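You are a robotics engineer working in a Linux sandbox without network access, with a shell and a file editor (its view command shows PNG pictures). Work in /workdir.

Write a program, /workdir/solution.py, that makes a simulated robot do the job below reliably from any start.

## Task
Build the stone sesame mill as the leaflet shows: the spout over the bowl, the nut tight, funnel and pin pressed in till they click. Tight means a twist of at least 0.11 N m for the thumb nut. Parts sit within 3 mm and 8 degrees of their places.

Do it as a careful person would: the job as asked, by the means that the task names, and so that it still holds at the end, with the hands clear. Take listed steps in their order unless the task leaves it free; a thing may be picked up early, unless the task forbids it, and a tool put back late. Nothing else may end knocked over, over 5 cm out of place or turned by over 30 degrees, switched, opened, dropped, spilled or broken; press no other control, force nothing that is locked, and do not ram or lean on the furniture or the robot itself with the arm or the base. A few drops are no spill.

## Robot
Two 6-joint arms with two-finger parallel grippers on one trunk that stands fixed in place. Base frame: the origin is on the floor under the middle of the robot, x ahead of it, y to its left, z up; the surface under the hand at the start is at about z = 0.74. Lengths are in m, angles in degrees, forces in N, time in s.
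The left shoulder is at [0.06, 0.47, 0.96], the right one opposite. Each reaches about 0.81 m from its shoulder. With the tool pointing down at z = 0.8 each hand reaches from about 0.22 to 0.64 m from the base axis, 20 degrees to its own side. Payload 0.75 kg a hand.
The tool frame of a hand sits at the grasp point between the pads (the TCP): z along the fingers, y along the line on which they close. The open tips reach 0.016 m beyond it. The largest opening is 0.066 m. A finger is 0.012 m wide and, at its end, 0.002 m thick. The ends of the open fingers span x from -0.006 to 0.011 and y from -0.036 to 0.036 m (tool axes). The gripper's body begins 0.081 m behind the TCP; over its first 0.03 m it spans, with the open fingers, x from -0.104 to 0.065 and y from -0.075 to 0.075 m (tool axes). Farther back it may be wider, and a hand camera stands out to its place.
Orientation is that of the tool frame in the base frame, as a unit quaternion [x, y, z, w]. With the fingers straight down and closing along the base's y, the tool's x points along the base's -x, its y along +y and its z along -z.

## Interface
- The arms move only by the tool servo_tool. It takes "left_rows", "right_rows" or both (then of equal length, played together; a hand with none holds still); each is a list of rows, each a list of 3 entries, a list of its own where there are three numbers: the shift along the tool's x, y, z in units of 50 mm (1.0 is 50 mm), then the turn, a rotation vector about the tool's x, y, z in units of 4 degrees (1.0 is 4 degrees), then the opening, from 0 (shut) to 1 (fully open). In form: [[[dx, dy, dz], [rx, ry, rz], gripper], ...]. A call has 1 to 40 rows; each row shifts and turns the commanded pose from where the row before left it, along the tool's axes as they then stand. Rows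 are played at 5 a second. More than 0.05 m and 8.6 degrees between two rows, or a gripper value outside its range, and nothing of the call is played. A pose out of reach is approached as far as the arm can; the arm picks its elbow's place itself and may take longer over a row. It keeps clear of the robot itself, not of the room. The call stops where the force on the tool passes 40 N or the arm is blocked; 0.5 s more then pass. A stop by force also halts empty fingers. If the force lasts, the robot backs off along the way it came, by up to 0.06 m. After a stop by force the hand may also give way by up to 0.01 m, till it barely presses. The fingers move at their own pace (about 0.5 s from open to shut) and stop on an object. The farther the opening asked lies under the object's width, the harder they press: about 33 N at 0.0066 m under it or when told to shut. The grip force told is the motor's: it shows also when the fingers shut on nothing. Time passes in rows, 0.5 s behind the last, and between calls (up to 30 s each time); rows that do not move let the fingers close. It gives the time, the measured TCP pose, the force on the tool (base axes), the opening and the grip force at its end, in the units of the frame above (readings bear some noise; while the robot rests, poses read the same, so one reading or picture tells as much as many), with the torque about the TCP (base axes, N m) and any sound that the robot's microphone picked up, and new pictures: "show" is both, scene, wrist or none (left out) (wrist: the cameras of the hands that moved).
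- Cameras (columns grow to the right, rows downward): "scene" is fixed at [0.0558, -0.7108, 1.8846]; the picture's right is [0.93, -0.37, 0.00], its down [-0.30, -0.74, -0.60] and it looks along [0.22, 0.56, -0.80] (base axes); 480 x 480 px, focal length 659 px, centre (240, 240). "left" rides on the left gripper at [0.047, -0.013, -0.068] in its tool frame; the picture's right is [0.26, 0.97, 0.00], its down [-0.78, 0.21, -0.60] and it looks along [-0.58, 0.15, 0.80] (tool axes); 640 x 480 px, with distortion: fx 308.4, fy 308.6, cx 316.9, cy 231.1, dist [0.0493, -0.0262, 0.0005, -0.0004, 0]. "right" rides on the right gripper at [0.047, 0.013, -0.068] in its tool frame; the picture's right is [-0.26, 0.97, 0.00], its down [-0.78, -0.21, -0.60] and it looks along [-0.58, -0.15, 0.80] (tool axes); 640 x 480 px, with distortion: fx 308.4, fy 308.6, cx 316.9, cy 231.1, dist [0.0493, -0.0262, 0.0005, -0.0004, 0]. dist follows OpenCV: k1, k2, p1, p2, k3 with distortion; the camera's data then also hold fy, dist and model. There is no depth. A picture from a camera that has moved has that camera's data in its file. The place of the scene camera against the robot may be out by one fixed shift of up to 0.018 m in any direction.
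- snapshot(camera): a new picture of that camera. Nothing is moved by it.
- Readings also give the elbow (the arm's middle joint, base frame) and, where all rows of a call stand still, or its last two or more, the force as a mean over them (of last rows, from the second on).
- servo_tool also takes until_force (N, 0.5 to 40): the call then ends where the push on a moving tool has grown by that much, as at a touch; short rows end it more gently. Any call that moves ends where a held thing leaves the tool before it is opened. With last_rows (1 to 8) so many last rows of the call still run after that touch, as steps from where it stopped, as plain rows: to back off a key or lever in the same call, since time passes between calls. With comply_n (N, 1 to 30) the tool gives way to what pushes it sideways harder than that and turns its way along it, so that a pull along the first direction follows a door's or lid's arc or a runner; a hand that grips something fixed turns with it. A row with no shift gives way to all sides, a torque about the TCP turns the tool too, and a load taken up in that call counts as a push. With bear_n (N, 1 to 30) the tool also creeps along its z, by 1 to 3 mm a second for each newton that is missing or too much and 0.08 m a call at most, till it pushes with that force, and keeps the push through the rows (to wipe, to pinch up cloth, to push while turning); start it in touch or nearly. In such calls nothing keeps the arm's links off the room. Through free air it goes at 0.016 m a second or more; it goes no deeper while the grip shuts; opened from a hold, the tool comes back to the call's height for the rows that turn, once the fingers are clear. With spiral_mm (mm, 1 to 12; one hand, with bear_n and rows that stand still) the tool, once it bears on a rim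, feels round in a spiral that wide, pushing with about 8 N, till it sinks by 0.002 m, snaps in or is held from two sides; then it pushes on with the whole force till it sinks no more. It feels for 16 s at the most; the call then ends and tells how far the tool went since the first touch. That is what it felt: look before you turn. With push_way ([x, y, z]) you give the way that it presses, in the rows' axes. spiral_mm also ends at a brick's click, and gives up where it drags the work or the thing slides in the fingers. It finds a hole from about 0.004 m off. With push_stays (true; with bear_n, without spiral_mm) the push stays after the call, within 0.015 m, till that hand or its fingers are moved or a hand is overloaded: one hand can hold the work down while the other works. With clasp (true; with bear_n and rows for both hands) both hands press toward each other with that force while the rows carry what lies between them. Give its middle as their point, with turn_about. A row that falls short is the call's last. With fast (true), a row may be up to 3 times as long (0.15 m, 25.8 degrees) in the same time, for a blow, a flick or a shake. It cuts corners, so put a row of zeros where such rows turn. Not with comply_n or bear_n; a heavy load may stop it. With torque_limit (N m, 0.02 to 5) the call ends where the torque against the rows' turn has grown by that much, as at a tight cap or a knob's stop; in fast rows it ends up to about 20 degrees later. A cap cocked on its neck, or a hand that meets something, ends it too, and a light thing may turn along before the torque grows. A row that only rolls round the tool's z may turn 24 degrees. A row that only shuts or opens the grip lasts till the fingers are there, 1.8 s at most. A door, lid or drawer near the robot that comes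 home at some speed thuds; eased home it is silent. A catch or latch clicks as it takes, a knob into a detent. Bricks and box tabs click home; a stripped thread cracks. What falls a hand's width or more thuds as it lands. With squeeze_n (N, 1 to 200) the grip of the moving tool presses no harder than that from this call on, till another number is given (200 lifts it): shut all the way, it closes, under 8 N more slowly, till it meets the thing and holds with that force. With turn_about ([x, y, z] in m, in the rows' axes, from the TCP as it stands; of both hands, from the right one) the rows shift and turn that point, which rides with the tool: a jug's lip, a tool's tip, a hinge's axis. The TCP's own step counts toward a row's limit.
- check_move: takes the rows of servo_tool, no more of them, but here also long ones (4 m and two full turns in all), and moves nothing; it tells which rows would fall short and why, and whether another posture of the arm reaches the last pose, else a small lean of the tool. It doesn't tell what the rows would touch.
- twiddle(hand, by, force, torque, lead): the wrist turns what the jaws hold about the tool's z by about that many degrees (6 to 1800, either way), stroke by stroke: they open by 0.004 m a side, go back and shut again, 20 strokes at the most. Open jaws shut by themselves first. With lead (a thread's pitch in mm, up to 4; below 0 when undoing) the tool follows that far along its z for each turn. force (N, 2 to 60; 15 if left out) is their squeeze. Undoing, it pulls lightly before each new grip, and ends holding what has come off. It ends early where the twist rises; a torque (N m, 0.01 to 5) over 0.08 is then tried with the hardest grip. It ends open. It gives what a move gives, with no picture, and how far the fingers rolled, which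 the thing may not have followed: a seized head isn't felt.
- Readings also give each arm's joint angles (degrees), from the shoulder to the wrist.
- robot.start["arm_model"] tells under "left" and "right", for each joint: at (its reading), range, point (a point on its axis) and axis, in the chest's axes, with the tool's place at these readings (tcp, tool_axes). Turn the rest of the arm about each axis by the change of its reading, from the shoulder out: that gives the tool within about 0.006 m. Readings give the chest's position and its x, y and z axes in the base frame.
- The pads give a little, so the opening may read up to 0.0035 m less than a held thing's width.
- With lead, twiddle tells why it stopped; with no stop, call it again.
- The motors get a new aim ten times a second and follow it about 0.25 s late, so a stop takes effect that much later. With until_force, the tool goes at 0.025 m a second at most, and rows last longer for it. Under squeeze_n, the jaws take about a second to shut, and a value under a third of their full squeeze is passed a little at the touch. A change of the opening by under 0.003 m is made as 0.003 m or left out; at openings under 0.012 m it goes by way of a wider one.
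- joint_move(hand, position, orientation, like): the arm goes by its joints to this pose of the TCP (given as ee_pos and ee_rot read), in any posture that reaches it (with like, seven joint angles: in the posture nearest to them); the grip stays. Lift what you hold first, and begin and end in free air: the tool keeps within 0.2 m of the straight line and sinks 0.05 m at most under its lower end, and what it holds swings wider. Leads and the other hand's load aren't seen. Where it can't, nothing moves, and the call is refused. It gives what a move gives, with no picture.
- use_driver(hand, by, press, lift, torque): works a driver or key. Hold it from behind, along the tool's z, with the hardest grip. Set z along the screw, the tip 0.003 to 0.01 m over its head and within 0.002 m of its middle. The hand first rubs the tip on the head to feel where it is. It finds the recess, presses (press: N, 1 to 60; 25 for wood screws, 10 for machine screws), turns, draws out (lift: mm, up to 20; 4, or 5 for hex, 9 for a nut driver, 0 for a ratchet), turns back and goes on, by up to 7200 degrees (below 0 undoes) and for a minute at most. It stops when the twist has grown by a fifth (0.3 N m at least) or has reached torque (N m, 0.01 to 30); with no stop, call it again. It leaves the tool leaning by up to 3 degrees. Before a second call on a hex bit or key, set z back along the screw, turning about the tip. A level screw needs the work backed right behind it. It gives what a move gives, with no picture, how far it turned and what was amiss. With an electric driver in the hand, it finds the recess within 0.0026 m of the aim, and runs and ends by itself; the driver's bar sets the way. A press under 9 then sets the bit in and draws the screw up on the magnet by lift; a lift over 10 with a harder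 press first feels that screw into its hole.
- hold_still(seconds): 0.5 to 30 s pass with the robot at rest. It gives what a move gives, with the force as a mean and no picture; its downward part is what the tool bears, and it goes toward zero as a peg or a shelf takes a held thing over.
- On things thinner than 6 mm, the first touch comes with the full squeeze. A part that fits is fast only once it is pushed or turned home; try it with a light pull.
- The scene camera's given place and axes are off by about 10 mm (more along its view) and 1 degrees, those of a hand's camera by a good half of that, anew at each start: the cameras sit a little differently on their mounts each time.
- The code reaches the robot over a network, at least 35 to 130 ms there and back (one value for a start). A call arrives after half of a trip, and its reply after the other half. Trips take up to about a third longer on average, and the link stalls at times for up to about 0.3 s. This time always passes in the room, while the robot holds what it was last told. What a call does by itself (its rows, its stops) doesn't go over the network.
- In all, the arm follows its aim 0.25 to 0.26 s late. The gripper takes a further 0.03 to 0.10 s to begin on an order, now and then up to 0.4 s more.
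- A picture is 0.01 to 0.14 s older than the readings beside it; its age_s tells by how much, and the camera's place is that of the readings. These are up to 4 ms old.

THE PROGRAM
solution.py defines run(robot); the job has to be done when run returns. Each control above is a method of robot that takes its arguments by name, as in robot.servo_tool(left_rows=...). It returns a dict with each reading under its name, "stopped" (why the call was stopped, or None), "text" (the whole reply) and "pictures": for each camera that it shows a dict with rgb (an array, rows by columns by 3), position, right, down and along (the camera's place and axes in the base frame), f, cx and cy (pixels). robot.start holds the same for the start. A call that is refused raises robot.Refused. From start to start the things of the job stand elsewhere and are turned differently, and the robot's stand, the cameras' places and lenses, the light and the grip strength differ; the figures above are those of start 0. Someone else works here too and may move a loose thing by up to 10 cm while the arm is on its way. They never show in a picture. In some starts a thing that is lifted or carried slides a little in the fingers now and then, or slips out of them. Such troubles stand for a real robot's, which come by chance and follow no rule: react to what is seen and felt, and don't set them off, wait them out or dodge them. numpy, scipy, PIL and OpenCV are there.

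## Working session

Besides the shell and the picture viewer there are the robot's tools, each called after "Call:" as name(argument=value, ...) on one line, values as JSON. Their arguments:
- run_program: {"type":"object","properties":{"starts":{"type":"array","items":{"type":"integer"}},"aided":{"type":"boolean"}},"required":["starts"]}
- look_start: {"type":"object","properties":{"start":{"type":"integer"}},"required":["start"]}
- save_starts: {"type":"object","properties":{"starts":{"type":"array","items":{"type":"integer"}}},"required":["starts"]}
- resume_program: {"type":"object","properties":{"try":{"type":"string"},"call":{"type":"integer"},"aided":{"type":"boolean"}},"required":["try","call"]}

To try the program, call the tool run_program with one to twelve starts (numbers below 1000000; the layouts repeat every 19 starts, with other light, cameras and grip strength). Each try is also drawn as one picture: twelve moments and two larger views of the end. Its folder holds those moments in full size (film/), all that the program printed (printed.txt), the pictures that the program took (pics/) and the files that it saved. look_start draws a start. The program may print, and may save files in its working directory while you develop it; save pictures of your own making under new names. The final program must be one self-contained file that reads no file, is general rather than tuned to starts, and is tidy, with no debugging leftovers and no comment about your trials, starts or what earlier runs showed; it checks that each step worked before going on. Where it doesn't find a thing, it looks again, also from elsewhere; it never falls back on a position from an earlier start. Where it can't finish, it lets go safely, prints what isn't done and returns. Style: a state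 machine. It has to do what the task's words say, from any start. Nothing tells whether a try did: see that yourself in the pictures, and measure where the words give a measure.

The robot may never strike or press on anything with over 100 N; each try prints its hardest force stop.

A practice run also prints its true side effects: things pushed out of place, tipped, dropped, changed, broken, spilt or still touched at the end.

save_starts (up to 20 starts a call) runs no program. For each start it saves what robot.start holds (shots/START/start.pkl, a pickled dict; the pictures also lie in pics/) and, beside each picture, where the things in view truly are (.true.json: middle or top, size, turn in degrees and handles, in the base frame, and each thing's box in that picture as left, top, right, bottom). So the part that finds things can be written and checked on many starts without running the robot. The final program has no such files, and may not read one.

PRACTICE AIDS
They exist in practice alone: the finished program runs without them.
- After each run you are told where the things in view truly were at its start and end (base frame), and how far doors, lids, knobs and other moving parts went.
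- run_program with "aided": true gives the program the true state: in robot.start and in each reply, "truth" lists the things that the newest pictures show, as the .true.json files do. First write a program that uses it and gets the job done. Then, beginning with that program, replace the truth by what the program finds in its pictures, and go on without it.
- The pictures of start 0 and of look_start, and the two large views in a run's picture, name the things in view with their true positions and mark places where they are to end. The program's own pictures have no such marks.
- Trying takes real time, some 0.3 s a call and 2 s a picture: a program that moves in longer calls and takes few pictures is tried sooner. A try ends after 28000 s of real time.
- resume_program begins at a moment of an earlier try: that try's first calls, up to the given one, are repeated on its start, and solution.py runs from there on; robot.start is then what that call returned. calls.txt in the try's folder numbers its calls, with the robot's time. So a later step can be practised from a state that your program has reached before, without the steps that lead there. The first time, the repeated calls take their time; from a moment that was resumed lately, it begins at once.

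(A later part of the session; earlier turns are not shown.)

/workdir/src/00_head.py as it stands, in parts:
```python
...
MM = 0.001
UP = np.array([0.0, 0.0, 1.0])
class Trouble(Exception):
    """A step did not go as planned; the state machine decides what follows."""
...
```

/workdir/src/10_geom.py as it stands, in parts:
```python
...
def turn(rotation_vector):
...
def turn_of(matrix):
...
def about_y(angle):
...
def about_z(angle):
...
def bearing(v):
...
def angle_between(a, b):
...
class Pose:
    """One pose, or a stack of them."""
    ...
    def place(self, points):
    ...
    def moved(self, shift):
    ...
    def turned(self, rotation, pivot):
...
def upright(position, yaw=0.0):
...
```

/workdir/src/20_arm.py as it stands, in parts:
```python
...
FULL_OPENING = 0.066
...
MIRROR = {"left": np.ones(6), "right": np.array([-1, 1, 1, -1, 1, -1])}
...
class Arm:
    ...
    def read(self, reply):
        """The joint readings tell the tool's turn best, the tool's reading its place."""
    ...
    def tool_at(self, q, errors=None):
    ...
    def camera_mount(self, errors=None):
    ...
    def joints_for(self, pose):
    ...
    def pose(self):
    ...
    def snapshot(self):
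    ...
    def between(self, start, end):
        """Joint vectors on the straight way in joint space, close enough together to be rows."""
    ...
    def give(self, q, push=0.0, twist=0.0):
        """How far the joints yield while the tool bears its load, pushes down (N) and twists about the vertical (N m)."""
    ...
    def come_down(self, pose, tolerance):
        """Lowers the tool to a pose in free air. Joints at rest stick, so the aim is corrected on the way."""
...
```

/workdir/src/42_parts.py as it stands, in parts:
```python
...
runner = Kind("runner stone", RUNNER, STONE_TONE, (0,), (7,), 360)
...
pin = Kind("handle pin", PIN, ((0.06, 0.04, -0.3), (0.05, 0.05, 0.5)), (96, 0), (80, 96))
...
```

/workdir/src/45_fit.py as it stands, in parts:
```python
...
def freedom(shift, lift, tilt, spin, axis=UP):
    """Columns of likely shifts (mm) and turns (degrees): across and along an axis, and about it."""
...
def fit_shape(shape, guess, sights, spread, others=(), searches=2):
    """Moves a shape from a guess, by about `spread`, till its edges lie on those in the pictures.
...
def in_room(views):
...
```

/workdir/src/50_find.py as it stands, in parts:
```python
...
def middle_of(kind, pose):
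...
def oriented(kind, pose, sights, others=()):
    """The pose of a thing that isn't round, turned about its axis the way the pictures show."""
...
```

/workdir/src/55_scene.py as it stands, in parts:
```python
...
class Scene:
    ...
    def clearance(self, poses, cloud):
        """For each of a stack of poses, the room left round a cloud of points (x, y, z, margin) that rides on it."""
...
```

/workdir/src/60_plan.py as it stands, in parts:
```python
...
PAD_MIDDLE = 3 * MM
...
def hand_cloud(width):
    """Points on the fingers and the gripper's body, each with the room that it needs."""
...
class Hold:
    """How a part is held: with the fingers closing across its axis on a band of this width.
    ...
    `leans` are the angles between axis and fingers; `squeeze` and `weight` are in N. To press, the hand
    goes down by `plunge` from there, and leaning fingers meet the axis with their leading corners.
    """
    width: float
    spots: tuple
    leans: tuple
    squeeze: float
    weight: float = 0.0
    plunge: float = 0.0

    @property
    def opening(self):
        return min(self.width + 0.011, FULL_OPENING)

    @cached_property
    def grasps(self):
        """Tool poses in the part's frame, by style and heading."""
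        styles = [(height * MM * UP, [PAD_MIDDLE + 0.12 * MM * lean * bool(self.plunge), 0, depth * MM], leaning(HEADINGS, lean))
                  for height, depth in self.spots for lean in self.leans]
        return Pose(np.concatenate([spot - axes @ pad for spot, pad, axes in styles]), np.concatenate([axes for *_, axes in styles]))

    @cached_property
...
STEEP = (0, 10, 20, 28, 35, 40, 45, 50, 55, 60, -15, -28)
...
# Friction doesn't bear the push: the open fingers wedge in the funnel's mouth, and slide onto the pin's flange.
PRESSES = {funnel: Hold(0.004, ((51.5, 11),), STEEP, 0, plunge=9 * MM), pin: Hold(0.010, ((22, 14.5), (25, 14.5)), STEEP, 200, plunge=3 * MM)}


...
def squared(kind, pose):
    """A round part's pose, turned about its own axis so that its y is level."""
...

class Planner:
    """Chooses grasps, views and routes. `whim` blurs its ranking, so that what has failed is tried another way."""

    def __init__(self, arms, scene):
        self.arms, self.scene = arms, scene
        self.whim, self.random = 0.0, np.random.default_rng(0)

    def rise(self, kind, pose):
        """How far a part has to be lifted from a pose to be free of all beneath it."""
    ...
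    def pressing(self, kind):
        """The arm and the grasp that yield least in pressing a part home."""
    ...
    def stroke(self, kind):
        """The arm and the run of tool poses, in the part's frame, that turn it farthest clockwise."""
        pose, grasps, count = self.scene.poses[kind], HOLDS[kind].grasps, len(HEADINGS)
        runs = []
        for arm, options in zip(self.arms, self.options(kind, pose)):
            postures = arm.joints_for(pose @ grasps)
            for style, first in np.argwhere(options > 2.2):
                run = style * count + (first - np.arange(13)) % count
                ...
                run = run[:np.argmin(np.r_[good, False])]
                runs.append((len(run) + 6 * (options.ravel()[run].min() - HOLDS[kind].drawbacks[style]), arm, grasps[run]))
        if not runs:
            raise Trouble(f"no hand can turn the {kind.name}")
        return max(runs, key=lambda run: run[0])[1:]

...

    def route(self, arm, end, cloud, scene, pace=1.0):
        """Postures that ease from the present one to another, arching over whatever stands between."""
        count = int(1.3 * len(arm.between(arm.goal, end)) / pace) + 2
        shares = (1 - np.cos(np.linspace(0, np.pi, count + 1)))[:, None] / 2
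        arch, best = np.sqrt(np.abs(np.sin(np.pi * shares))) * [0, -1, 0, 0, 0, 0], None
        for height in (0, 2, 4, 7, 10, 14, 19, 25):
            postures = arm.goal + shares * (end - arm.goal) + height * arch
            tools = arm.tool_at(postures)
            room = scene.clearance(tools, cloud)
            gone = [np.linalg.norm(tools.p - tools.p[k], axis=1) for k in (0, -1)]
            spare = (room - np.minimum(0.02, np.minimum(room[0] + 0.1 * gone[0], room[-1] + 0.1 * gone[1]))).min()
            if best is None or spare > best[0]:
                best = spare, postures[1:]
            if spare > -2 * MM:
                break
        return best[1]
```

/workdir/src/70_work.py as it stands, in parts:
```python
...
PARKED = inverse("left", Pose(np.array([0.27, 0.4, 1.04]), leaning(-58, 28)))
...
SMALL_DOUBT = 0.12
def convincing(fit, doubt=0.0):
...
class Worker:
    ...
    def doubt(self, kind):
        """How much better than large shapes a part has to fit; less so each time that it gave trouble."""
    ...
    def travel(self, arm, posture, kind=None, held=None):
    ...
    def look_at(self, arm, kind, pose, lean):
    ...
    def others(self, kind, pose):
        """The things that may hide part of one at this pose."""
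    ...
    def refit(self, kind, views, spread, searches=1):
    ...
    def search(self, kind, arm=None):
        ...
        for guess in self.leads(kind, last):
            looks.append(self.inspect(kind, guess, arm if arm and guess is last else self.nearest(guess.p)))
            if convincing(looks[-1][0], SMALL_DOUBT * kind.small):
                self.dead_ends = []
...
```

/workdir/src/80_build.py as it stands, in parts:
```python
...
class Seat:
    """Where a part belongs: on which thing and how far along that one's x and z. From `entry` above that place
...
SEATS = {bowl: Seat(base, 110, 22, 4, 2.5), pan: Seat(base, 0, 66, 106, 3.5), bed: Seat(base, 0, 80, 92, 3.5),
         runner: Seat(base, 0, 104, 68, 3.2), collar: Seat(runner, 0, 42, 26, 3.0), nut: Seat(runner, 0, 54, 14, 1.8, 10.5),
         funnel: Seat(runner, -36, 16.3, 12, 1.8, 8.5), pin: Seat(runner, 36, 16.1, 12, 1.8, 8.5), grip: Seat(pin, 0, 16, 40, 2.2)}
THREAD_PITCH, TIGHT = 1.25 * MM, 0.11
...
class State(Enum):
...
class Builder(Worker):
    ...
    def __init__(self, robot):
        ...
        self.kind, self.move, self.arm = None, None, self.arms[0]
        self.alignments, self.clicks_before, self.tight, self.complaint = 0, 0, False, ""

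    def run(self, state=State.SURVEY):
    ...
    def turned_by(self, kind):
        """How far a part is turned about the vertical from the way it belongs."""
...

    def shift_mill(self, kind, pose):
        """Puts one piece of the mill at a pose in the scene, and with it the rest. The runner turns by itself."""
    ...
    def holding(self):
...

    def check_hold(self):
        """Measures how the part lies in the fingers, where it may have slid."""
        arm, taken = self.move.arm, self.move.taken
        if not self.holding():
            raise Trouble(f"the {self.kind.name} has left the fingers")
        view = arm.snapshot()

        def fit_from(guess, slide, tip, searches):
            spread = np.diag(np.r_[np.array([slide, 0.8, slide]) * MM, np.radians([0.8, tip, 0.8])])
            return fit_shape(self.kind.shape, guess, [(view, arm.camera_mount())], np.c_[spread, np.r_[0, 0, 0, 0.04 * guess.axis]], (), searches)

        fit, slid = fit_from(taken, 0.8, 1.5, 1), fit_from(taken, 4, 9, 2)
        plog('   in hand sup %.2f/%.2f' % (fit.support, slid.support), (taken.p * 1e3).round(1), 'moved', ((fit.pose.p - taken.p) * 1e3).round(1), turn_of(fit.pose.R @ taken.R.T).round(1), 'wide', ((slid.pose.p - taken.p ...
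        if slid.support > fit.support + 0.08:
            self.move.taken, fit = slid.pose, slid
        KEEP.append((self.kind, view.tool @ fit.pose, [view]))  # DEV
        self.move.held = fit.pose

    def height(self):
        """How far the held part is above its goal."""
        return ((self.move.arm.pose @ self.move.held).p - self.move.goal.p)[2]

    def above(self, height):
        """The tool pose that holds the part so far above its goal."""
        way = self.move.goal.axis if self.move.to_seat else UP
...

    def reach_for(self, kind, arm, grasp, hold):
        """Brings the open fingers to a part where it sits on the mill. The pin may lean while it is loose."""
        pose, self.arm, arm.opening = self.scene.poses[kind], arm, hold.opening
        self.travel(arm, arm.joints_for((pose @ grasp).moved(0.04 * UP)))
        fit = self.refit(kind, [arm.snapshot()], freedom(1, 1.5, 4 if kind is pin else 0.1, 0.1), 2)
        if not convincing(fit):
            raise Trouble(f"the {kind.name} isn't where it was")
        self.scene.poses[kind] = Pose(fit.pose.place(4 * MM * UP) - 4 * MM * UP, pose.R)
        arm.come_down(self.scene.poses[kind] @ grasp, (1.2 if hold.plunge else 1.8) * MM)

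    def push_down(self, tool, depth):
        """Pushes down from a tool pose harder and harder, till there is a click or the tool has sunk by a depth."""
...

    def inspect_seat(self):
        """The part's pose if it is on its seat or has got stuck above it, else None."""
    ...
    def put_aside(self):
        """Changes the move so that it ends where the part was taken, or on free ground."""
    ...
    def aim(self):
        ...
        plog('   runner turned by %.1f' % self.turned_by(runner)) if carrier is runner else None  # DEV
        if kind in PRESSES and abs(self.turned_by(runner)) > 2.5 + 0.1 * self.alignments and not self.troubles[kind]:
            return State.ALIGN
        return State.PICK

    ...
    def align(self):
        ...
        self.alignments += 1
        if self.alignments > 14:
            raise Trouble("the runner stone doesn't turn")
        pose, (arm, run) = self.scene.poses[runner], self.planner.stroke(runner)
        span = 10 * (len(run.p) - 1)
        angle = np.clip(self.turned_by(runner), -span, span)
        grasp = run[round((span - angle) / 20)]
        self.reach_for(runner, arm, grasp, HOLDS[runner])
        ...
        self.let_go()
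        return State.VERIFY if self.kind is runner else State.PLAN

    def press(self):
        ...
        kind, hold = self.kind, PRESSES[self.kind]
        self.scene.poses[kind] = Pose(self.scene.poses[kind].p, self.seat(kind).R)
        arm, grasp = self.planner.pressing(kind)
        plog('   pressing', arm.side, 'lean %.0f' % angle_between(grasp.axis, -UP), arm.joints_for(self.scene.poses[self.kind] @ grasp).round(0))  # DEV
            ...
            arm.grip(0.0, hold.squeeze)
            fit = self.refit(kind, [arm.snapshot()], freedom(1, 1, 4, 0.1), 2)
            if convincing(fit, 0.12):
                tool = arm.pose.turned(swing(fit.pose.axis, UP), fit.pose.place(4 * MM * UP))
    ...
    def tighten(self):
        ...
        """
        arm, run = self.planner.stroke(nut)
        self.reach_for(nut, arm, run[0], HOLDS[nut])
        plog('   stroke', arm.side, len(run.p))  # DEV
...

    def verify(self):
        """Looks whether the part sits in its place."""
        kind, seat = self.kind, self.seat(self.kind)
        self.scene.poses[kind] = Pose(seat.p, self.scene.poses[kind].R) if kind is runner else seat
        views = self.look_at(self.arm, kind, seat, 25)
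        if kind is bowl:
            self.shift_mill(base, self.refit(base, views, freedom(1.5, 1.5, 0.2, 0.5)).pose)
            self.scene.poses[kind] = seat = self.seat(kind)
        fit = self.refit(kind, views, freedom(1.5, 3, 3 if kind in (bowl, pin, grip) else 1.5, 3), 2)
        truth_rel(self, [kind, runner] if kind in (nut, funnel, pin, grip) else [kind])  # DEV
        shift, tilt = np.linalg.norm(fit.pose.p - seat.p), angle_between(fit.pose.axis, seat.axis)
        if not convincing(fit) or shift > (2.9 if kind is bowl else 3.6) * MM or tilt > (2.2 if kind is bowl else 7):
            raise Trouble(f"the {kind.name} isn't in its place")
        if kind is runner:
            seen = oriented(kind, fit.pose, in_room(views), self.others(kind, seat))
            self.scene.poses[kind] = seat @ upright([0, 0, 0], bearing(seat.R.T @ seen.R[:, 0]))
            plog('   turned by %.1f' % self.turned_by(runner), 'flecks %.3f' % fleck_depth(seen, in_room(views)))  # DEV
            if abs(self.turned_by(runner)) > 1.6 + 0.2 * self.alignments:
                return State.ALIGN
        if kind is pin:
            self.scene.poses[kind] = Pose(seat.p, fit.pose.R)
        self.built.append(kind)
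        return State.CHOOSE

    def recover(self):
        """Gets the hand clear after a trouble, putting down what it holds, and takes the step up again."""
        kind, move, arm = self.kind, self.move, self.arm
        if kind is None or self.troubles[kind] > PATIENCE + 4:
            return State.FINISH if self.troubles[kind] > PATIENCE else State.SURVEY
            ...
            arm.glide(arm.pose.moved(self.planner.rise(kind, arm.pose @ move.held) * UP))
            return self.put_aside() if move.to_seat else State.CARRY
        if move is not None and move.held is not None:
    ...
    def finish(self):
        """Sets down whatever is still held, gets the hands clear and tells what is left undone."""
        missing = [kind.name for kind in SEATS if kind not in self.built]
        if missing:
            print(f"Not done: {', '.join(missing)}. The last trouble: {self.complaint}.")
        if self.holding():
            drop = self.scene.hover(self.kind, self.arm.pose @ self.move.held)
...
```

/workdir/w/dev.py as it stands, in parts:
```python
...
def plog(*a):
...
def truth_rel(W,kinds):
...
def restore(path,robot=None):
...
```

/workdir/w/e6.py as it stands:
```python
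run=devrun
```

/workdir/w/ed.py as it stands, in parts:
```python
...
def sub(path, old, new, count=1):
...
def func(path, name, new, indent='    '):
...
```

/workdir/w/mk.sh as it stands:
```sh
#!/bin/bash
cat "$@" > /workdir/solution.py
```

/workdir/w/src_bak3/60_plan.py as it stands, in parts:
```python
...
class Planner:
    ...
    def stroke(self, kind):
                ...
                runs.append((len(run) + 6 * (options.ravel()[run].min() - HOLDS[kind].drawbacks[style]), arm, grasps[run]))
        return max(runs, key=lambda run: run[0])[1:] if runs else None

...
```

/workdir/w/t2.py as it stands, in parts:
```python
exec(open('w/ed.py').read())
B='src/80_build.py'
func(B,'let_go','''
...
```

View /workdir/w/t0.png

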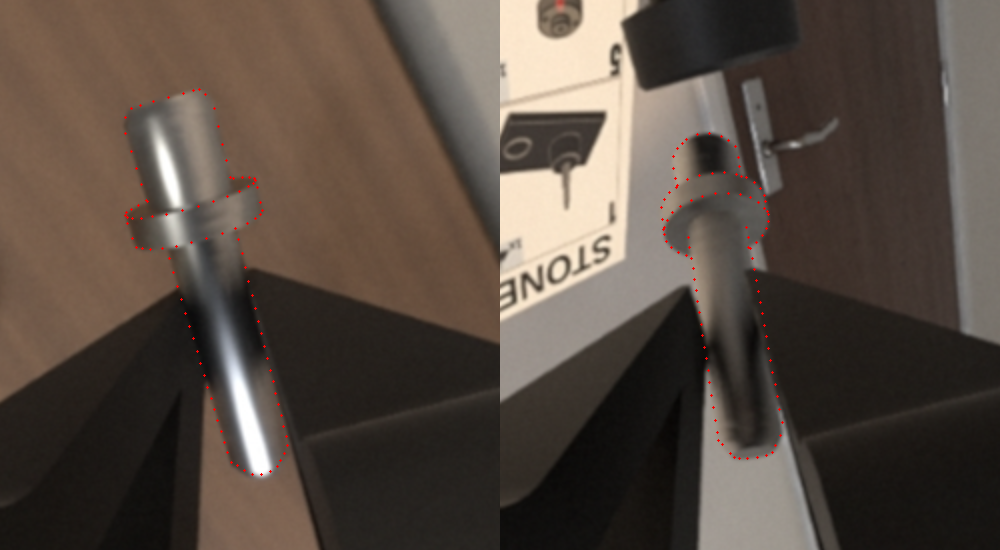

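```bash
cd /workdir; export OMP_NUM_THREADS=1; cat > w/e.py <<'EOF'
exec(open('w/ed.py').read())
P='src/80_build.py'
sub(P,'pin: Seat(runner, 36, 16.1, 12, 1.8, 8.5)','pin: Seat(runner, 36, 16.1, 13.5, 1.8, 10.5)')
func(P,'check_hold','''    def check_hold(self):
        """Measures how the part lies in the fingers, where it may have slid or swivelled."""
        move, arm, taken = self.move, self.move.arm, self.move.taken
        if not self.holding():
            raise Trouble(f"the {self.kind.name} has left the fingers")
        view = arm.snapshot()

        def fit_from(guess, slide, tip, searches):
            spread = np.diag(np.r_[np.array([slide, 0.8, slide]) * MM, np.radians([0.8, tip, 0.8])])
            return fit_shape(self.kind.shape, guess, [(view, arm.camera_mount())], np.c_[spread, np.r_[0, 0, 0, 0.04 * guess.axis]], (), searches)

        fit, slid = fit_from(taken, 0.8, 1.5, 1), fit_from(taken, 4, 9, 2)
        plog('   in hand sup %.2f/%.2f' % (fit.support, slid.support), (taken.p * 1e3).round(1), 'moved', ((fit.pose.p - taken.p) * 1e3).round(1), turn_of(fit.pose.R @ taken.R.T).round(1), 'wide', ((slid.pose.p - taken.p) * 1e3).round(1), turn_of(slid.pose.R @ taken.R.T).round(1), 'w %.1f' % (arm.width * 1e3))  # DEV
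        if not convincing(slid, 0.2):
            swivels = [taken.turned(about_y(angle), np.array([PAD_MIDDLE, 0, 0.012])) for angle in range(-75, 76, 15)]
            slid = max([slid] + [fit_from(guess, 4, 9, 2) for guess in swivels], key=lambda fit: fit.support)
            plog('   swivelled sup %.2f' % slid.support, ((slid.pose.p - taken.p) * 1e3).round(1), turn_of(slid.pose.R @ taken.R.T).round(1))  # DEV
        if slid.support > fit.support + 0.08 and convincing(slid, 0.08):
            move.taken, fit = slid.pose, slid
        KEEP.append((self.kind, view.tool @ fit.pose, [view]))  # DEV
        move.held = fit.pose
        if angle_between(fit.pose.axis, taken.axis) > 12 or (move.to_seat and not convincing(fit, 0.06)):
            raise Trouble(f"the {self.kind.name} has slid in the fingers")
''')
sub(P,'''            return self.put_aside() if move.to_seat else State.CARRY''','''            return self.put_aside()''')
# reaching for the loose pin
func(P,'reach_for','''    def reach_for(self, kind, arm, grasp, hold):
        """Brings the open fingers to a part where it sits on the mill. The loose pin shows less well than the runner."""
        pose, self.arm, arm.opening = self.scene.poses[kind], arm, hold.opening
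        self.travel(arm, arm.joints_for((pose @ grasp).moved(0.04 * UP)))
        seen = runner if kind is pin else kind
        fit = self.refit(seen, [arm.snapshot()], freedom(1, 1.5, 0.1, 0.1), 2)
        if not convincing(fit):
            raise Trouble(f"the {seen.name} isn't where it was")
        self.scene.poses[kind] = pose.moved(fit.pose.p - self.scene.poses[seen].p)
        arm.come_down(self.scene.poses[kind] @ grasp, (1.2 if hold.plunge else 1.8) * MM)
''')
func(P,'fit_on_seat','') if 'fit_on_seat' in open(P).read() else None
func(P,'inspect_seat','''    def fit_on_seat(self, views, heights):
        """Fits the part at these heights over its seat. The pin may lean there while it is loose."""
        kind, seat = self.kind, self.seat(self.kind)
        leans = [np.eye(3)] + [turn(about_z(heading) @ [11, 0, 0]) for heading in range(0, 360, 60) if kind is pin]
        starts = [seat.moved(height * UP).turned(lean, seat.p + (height + 2 * MM) * UP) for height in heights for lean in leans]
        fit = max((fit_shape(kind.shape, start, in_room(views), freedom(1.5, 3, 3 if kind is pin else 2, 2), self.others(kind, seat))
                   for start in starts), key=lambda fit: fit.support)
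        plog('   on seat sup %.2f' % fit.support, ((fit.pose.p - seat.p) * 1e3).round(1), 'tilt %.1f' % angle_between(fit.pose.axis, UP))  # DEV
        KEEP.append((kind, fit.pose, views))  # DEV
        return fit

    def inspect_seat(self):
        """The part's pose if it is on its seat or has got stuck above it, else None."""
        kind, seat, entry = self.kind, self.seat(self.kind), SEATS[self.kind].entry * MM
        views = self.close_ups = self.look_at(self.arm, kind, seat.moved(0.3 * entry * UP), 20)
        fit = self.fit_on_seat(views, np.arange(0, entry, 6 * MM))
        if not convincing(fit, self.doubt(kind)):
            return None
        return oriented(kind, fit.pose, in_room(views), self.others(kind, seat)) if kind.period else squared(kind, fit.pose)
''')
sub(P,'''        self.scene.poses[kind] = Pose(self.scene.poses[kind].p, self.seat(kind).R)
        arm, grasp = self.planner.pressing(kind)''','''        band = hold.spots[0][0] * MM * UP * (kind is pin)
        self.scene.poses[kind] = Pose(self.scene.poses[kind].place(band) - band, self.seat(kind).R)
        arm, grasp = self.planner.pressing(kind)''')
sub(P,'''            fit = self.refit(kind, [arm.snapshot()], freedom(1, 1, 4, 0.1), 2)
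            if convincing(fit, 0.12):''','''            if arm.width < 0.5 * hold.width:
                raise Trouble(f"the fingers missed the {kind.name}")
            fit = self.fit_on_seat([arm.snapshot()], [7 * MM])
            if convincing(fit, SMALL_DOUBT):''')
# runner's turn after the pin
sub(P,'''            return State.ALIGN
        return State.PICK''','''            self.after_aligning = State.PLAN
            return State.ALIGN
        return State.PICK''')
sub(P,'''        span = 10 * (len(run.p) - 1)
        angle = np.clip(self.turned_by(runner), -span, span)
        grasp = run[round((span - angle) / 20)]''','''        span = max(10 * (len(run.p) - 1), 5)
        angle = np.clip(self.turned_by(runner), -span, span)
        grasp = run[round((span - angle) / 20)]''')
sub(P,'return State.VERIFY if self.kind is runner else State.PLAN','return self.after_aligning')
sub(P,'''self.alignments, self.clicks_before, self.tight, self.complaint = 0, 0, False, ""''','''self.alignments, self.after_aligning = 0, State.VERIFY
        self.clicks_before, self.tight, self.complaint = 0, False, ""''')
func(P,'verify','''    def verify(self):
        """Looks whether the part sits in its place. The runner's turn is told by its marks, later by the pin."""
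        kind, poses, seat = self.kind, self.scene.poses, self.seat(self.kind)
        poses[kind] = Pose(seat.p, poses[kind].R) if kind is runner else seat
        views = self.look_at(self.arm, kind, seat, 25)
        if kind in (bowl, pin):
            self.shift_mill(SEATS[kind].on, self.refit(SEATS[kind].on, views, freedom(1.5, 1.5, 0.2, 0.5)).pose)
            poses[kind] = seat = self.seat(kind)
        fit = self.refit(kind, views, freedom(2.5 if kind is pin else 1.5, 3, 3 if kind in (bowl, grip) else 1.5, 3), 2)
        truth_rel(self, [kind, runner] if kind in (nut, funnel, pin, grip) else [kind])  # DEV
        if not convincing(fit):
            raise Trouble(f"the {kind.name} isn't seen in its place")
        if kind is pin:
            self.shift_mill(runner, upright(poses[runner].p, bearing(middle_of(pin, fit.pose) - poses[runner].p)))
            poses[kind] = seat = self.seat(kind)
        shift, tilt = np.linalg.norm(fit.pose.p - seat.p), angle_between(fit.pose.axis, seat.axis)
        if shift > (2.9 if kind is bowl else 3.6) * MM or tilt > (2.2 if kind is bowl else 7):
            raise Trouble(f"the {kind.name} isn't in its place")
        if kind is runner:
            seen = oriented(kind, fit.pose, in_room(views), self.others(kind, seat))
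            poses[kind] = seat @ upright([0, 0, 0], bearing(seat.R.T @ seen.R[:, 0]))
        plog('   turned by %.1f' % self.turned_by(runner)) if kind in (runner, pin) else None  # DEV
        if kind in (runner, pin) and abs(self.turned_by(runner)) > (1.6 if kind is runner else 2.5) + 0.2 * self.alignments:
            self.after_aligning = State.VERIFY
            return State.ALIGN
        self.built.append(kind)
        return State.CHOOSE
''')
P='src/60_plan.py'
sub(P,'''    plunge: float = 0.0

    @property
    def opening(self):
        return min(self.width + 0.011, FULL_OPENING)''','''    plunge: float = 0.0
    leeway: float = 0.011

    @property
    def opening(self):
        return min(self.width + self.leeway, FULL_OPENING)''')
sub(P,'''PRESSES = {funnel: Hold(0.004, ((51.5, 11),), STEEP, 0, plunge=9 * MM), pin: Hold(0.010, ((22, 14.5), (25, 14.5)), STEEP, 200, plunge=3 * MM)}''',
'''PRESSES = {funnel: Hold(0.004, ((51.5, 11),), STEEP, 0, plunge=9 * MM),
           pin: Hold(0.010, ((22, 14.5), (25, 14.5)), STEEP, 200, plunge=3 * MM, leeway=0.028)}''')
func(P,'route','''    def route(self, arm, end, cloud, scene, pace=1.0):
        """Postures that ease from the present one to another, arching over whatever stands between."""
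        shares, routes = eased(int(1.5 * len(arm.between(arm.goal, end))) + 4)[:, None], []
        for height in (0, 2, 4, 7, 10, 14, 19, 25):
            postures = arm.goal + shares * (end - arm.goal) + np.sqrt(np.abs(np.sin(np.pi * shares))) * [0, -height, 0, 0, 0, 0]
            tools = arm.tool_at(postures)
            room = scene.clearance(tools, cloud)
            gone = [np.linalg.norm(tools.p - tools.p[k], axis=1) for k in (0, -1)]
            spare = (room - np.minimum(0.02, np.minimum(room[0] + 0.1 * gone[0], room[-1] + 0.1 * gone[1]))).min()
            routes.append((spare - 0.15 * MM * height, postures, tools))
            if spare > -2 * MM:
                break
        _, postures, tools = max(routes, key=lambda route: route[0])
        turns = turn_of(tools.R[:-1].swapaxes(1, 2) @ tools.R[1:])
        rows = np.maximum(np.linalg.norm(np.diff(tools.p, axis=0), axis=1) / 0.048, np.linalg.norm(turns, axis=1) / 8.3)
        way = np.r_[0, np.cumsum(rows)]
        marks = way[-1] * eased(int(1.4 * way[-1] / pace) + 3)[1:]
        return np.transpose([np.interp(marks, way, angles) for angles in postures.T])
''')
sub(P,'''class Planner:''','''def eased(count):
    """Shares from 0 to 1 in so many steps, short ones at both ends."""
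    return (1 - np.cos(np.linspace(0, np.pi, count + 1))) / 2


class Planner:''')
P='src/70_work.py'
sub(P,'convincing(looks[-1][0], SMALL_DOUBT * kind.small)','convincing(looks[-1][0], (SMALL_DOUBT + 0.03 * min(self.troubles[kind], 3)) * kind.small)')
EOF
python w/e.py; cat > w/t10.py <<'EOF'
exec(open('/workdir/w/L.py').read())
for f in sorted(glob.glob('runs/030_start*/ck/*PRESS_handle*')):
    W,s=restore(f); W.scene.poses[pin]=W.seat(pin).moved(.007*UP)
    try:
        a,g=W.planner.pressing(pin); q=a.joints_for(W.scene.poses[pin]@g); o='%s lean %.0f give %.1f'%(a.side,angle_between(g.axis,-UP),np.linalg.norm(a.give(q,push=20)))+str(q.round(0))
    except Trouble as t: o=str(t)
    W.scene.poses[pin]=W.seat(pin)
    try: a,r=W.planner.stroke(runner); o+=' stroke %s %d'%(a.side,len(r.p))
    except Trouble as t: o+=str(t)
    rt=W.planner.route(a,PARKED*MIRROR[a.side],hand_cloud(.066),W.scene)
    print(f[5:],o,len(rt),np.abs(rt[-1]-PARKED*MIRROR[a.side]).max().round(3))
EOF
python w/t10.py
```

```text
030_start38/ck/1003_PRESS_handle.pkl left lean 10 give 3.1[-50.  51.  49.   7.  73. -22.] stroke left 4 15 0.0
030_start38/ck/1060_PRESS_handle.pkl left lean 20 give 3.5[-54.  47.  57.  19.  64. -51.] stroke left 4 15 0.0
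030_start38/ck/1177_PRESS_handle.pkl left lean 20 give 3.6[-50.  43.  64.   7.  54.  -9.] stroke left 4 3 0.0
030_start38/ck/671_PRESS_handle.pkl left lean 10 give 3.1[-50.  51.  50.   5.  71. -11.] stroke left 4 3 0.0
030_start39/ck/719_PRESS_handle.pkl right lean 20 give 3.6[40. 50. 53. -1. 59. -7.] stroke right 4 15 0.0
030_start40/ck/763_PRESS_handle.pkl right lean 55 give 4.3[ 39.  53.  61.  59.  27. -72.] stroke right 2 22 0.0
030_start41/ck/615_PRESS_handle.pkl right lean 20 give 3.8[52. 50. 53.  2. 57. -2.] stroke left 5 3 0.0
030_start41/ck/712_PRESS_handle.pkl right lean 20 give 3.8[52. 50. 52.  3. 57. -2.] stroke left 5 3 0.0
030_start42/ck/624_PRESS_handle.pkl right lean 55 give 4.3[ 44.  53.  61.  63.  34. -82.] stroke left 5 3 0.0
030_start43/ck/831_PRESS_handle.pkl left lean 55 give 5.1[-51.  63.  42.  54.  71. -94.]no hand can turn the runner stone 3 0.0
030_start44/ck/762_PRESS_handle.pkl no hand can press the handle pin stroke left 1 3 0.0
030_start45/ck/595_PRESS_handle.pkl right lean 55 give 4.4[ 44.  55.  58.  63.  32. -76.] stroke left 5 3 0.0
030_start46/ck/580_PRESS_handle.pkl right lean 20 give 3.8[50. 50. 52. -9. 59. 29.] stroke right 4 30 0.0
030_start47/ck/577_PRESS_handle.pkl right lean 55 give 3.9[ 43.  46.  75.  70.  28. -86.] stroke left 3 3 0.0
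030_start48/ck/630_PRESS_handle.pkl left lean 20 give 3.6[-58.  48.  56.  16.  62. -46.] stroke left 4 3 0.0
030_start49/ck/571_PRESS_handle.pkl right lean 20 give 3.7[51. 50. 53.  1. 59. -6.] stroke right 5 28 0.0
```

```bash
cd /workdir; export OMP_NUM_THREADS=1; cat > w/e.py <<'EOF'
exec(open('w/ed.py').read())
P='src/60_plan.py'
sub(P,'leeway=0.028','leeway=0.02')
sub(P,'''that turn it farthest clockwise."""''','''that turn it farthest clockwise; or None."""''')
sub(P,'''        if not runs:
            raise Trouble(f"no hand can turn the {kind.name}")
        return max(runs, key=lambda run: run[0])[1:]''','''        return max(runs, key=lambda run: run[0])[1:] if runs else None''')
P='src/80_build.py'
sub(P,'''    def shift_mill(self''','''    def askew(self, slack):
        """Whether the runner needs turning, and a hand can do that."""
        turned = abs(self.turned_by(runner)) > slack + 0.15 * self.alignments
        return turned and self.alignments < 14 and self.planner.stroke(runner) is not None

    def shift_mill(self''')
sub(P,'''        if kind in PRESSES and abs(self.turned_by(runner)) > 2.5 + 0.1 * self.alignments and not self.troubles[kind]:''','''        if kind in PRESSES and not self.troubles[kind] and self.askew(2.3):''')
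sub(P,'''        if kind in (runner, pin) and abs(self.turned_by(runner)) > (1.6 if kind is runner else 2.5) + 0.2 * self.alignments:''','''        if kind in (runner, pin) and self.askew(1.6 if kind is runner else 2.5):''')
sub(P,'''        if self.alignments > 14:
            raise Trouble("the runner stone doesn't turn")
''','')
sub(P,'''        arm, run = self.planner.stroke(nut)
''','''        arm, run = self.planner.stroke(nut) or (None, None)
        if arm is None:
            raise Trouble("no hand can turn the thumb nut")
''')
sub(P,'''        missing = [kind.name for kind in SEATS if kind not in self.built]
''','''        missing = [kind.name for kind in SEATS if kind not in self.built]
        if runner in self.built and abs(self.turned_by(runner)) > 6:
            missing.append("turning the runner stone's hole for the pin toward the bowl")
''')
EOF
python w/e.py; sed -i 's/try: a,r=W.planner.stroke(runner); /try: a,r=W.planner.stroke(runner) or (a,Pose(np.zeros((0,3)),None)); /' w/t10.py; python w/t10.py | cut -c1-120; : > w/resume.txt; w/mk.sh src/*.py w/dev.py w/e6.py; python - <<'EOF'
import ast,builtins
src=open('/workdir/solution.py').read(); t=ast.parse(src)
defined=set(dir(builtins))
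for n in ast.walk(t):
    if isinstance(n,(ast.FunctionDef,ast.ClassDef)): defined.add(n.name)
    if isinstance(n,ast.Name) and isinstance(n.ctx,ast.Store): defined.add(n.id)
    if isinstance(n,ast.arg): defined.add(n.arg)
    if isinstance(n,ast.alias): defined.add((n.asname or n.name).split('.')[0])
    if isinstance(n,ast.ExceptHandler) and n.name: defined.add(n.name)
print({n.id for n in ast.walk(t) if isinstance(n,ast.Name) and n.id not in defined})
attrs={n.name for n in ast.walk(t) if isinstance(n,ast.FunctionDef)}|{n.attr for n in ast.walk(t) if isinstance(n,ast.Attribute) and isinstance(n.ctx,ast.Store)}|{n.target.id for n in ast.walk(t) if isinstance(n,ast.AnnAssign)}
print({n.attr for n in ast.walk(t) if isinstance(n,ast.Attribute) and isinstance(n.value,ast.Name) and n.value.id=='self' and n.attr not in attrs})
EOF
```

```text
030_start38/ck/1003_PRESS_handle.pkl left lean 10 give 3.1[-50.  51.  49.   7.  73. -22.] stroke left 4 15 0.0
030_start38/ck/1060_PRESS_handle.pkl left lean 20 give 3.5[-54.  47.  57.  19.  64. -51.] stroke left 4 15 0.0
030_start38/ck/1177_PRESS_handle.pkl left lean 20 give 3.6[-50.  43.  64.   7.  54.  -9.] stroke left 4 3 0.0
030_start38/ck/671_PRESS_handle.pkl left lean 10 give 3.1[-50.  51.  50.   5.  71. -11.] stroke left 4 3 0.0
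030_start39/ck/719_PRESS_handle.pkl right lean 20 give 3.6[40. 50. 53. -1. 59. -7.] stroke right 4 15 0.0
030_start40/ck/763_PRESS_handle.pkl right lean 55 give 4.3[ 39.  53.  61.  59.  27. -72.] stroke right 2 22 0.0
030_start41/ck/615_PRESS_handle.pkl right lean 20 give 3.8[52. 50. 53.  2. 57. -2.] stroke left 5 3 0.0
030_start41/ck/712_PRESS_handle.pkl right lean 20 give 3.8[52. 50. 52.  3. 57. -2.] stroke left 5 3 0.0
030_start42/ck/624_PRESS_handle.pkl right lean 55 give 4.3[ 44.  53.  61.  63.  34. -82.] stroke left 5 3 0.0
030_start43/ck/831_PRESS_handle.pkl left lean 55 give 4.8[-50.  56.  55.  58.  59. -94.] stroke left 0 3 0.0
030_start44/ck/762_PRESS_handle.pkl right lean 60 give 5.7[ 28.  70.  32.  65.  77. -95.] stroke left 1 3 0.0
030_start45/ck/595_PRESS_handle.pkl right lean 55 give 4.4[ 44.  55.  58.  63.  32. -76.] stroke left 5 3 0.0
030_start46/ck/580_PRESS_handle.pkl right lean 20 give 3.8[50. 50. 52. -9. 59. 29.] stroke right 4 30 0.0
030_start47/ck/577_PRESS_handle.pkl right lean 55 give 3.9[ 43.  46.  75.  70.  28. -86.] stroke left 3 3 0.0
030_start48/ck/630_PRESS_handle.pkl left lean 20 give 3.6[-58.  48.  56.  16.  62. -46.] stroke left 4 3 0.0
030_start49/ck/571_PRESS_handle.pkl right lean 20 give 3.7[51. 50. 53.  1. 59. -6.] stroke right 5 28 0.0
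set()
{'HALO', 'CELL', 'log'}
```

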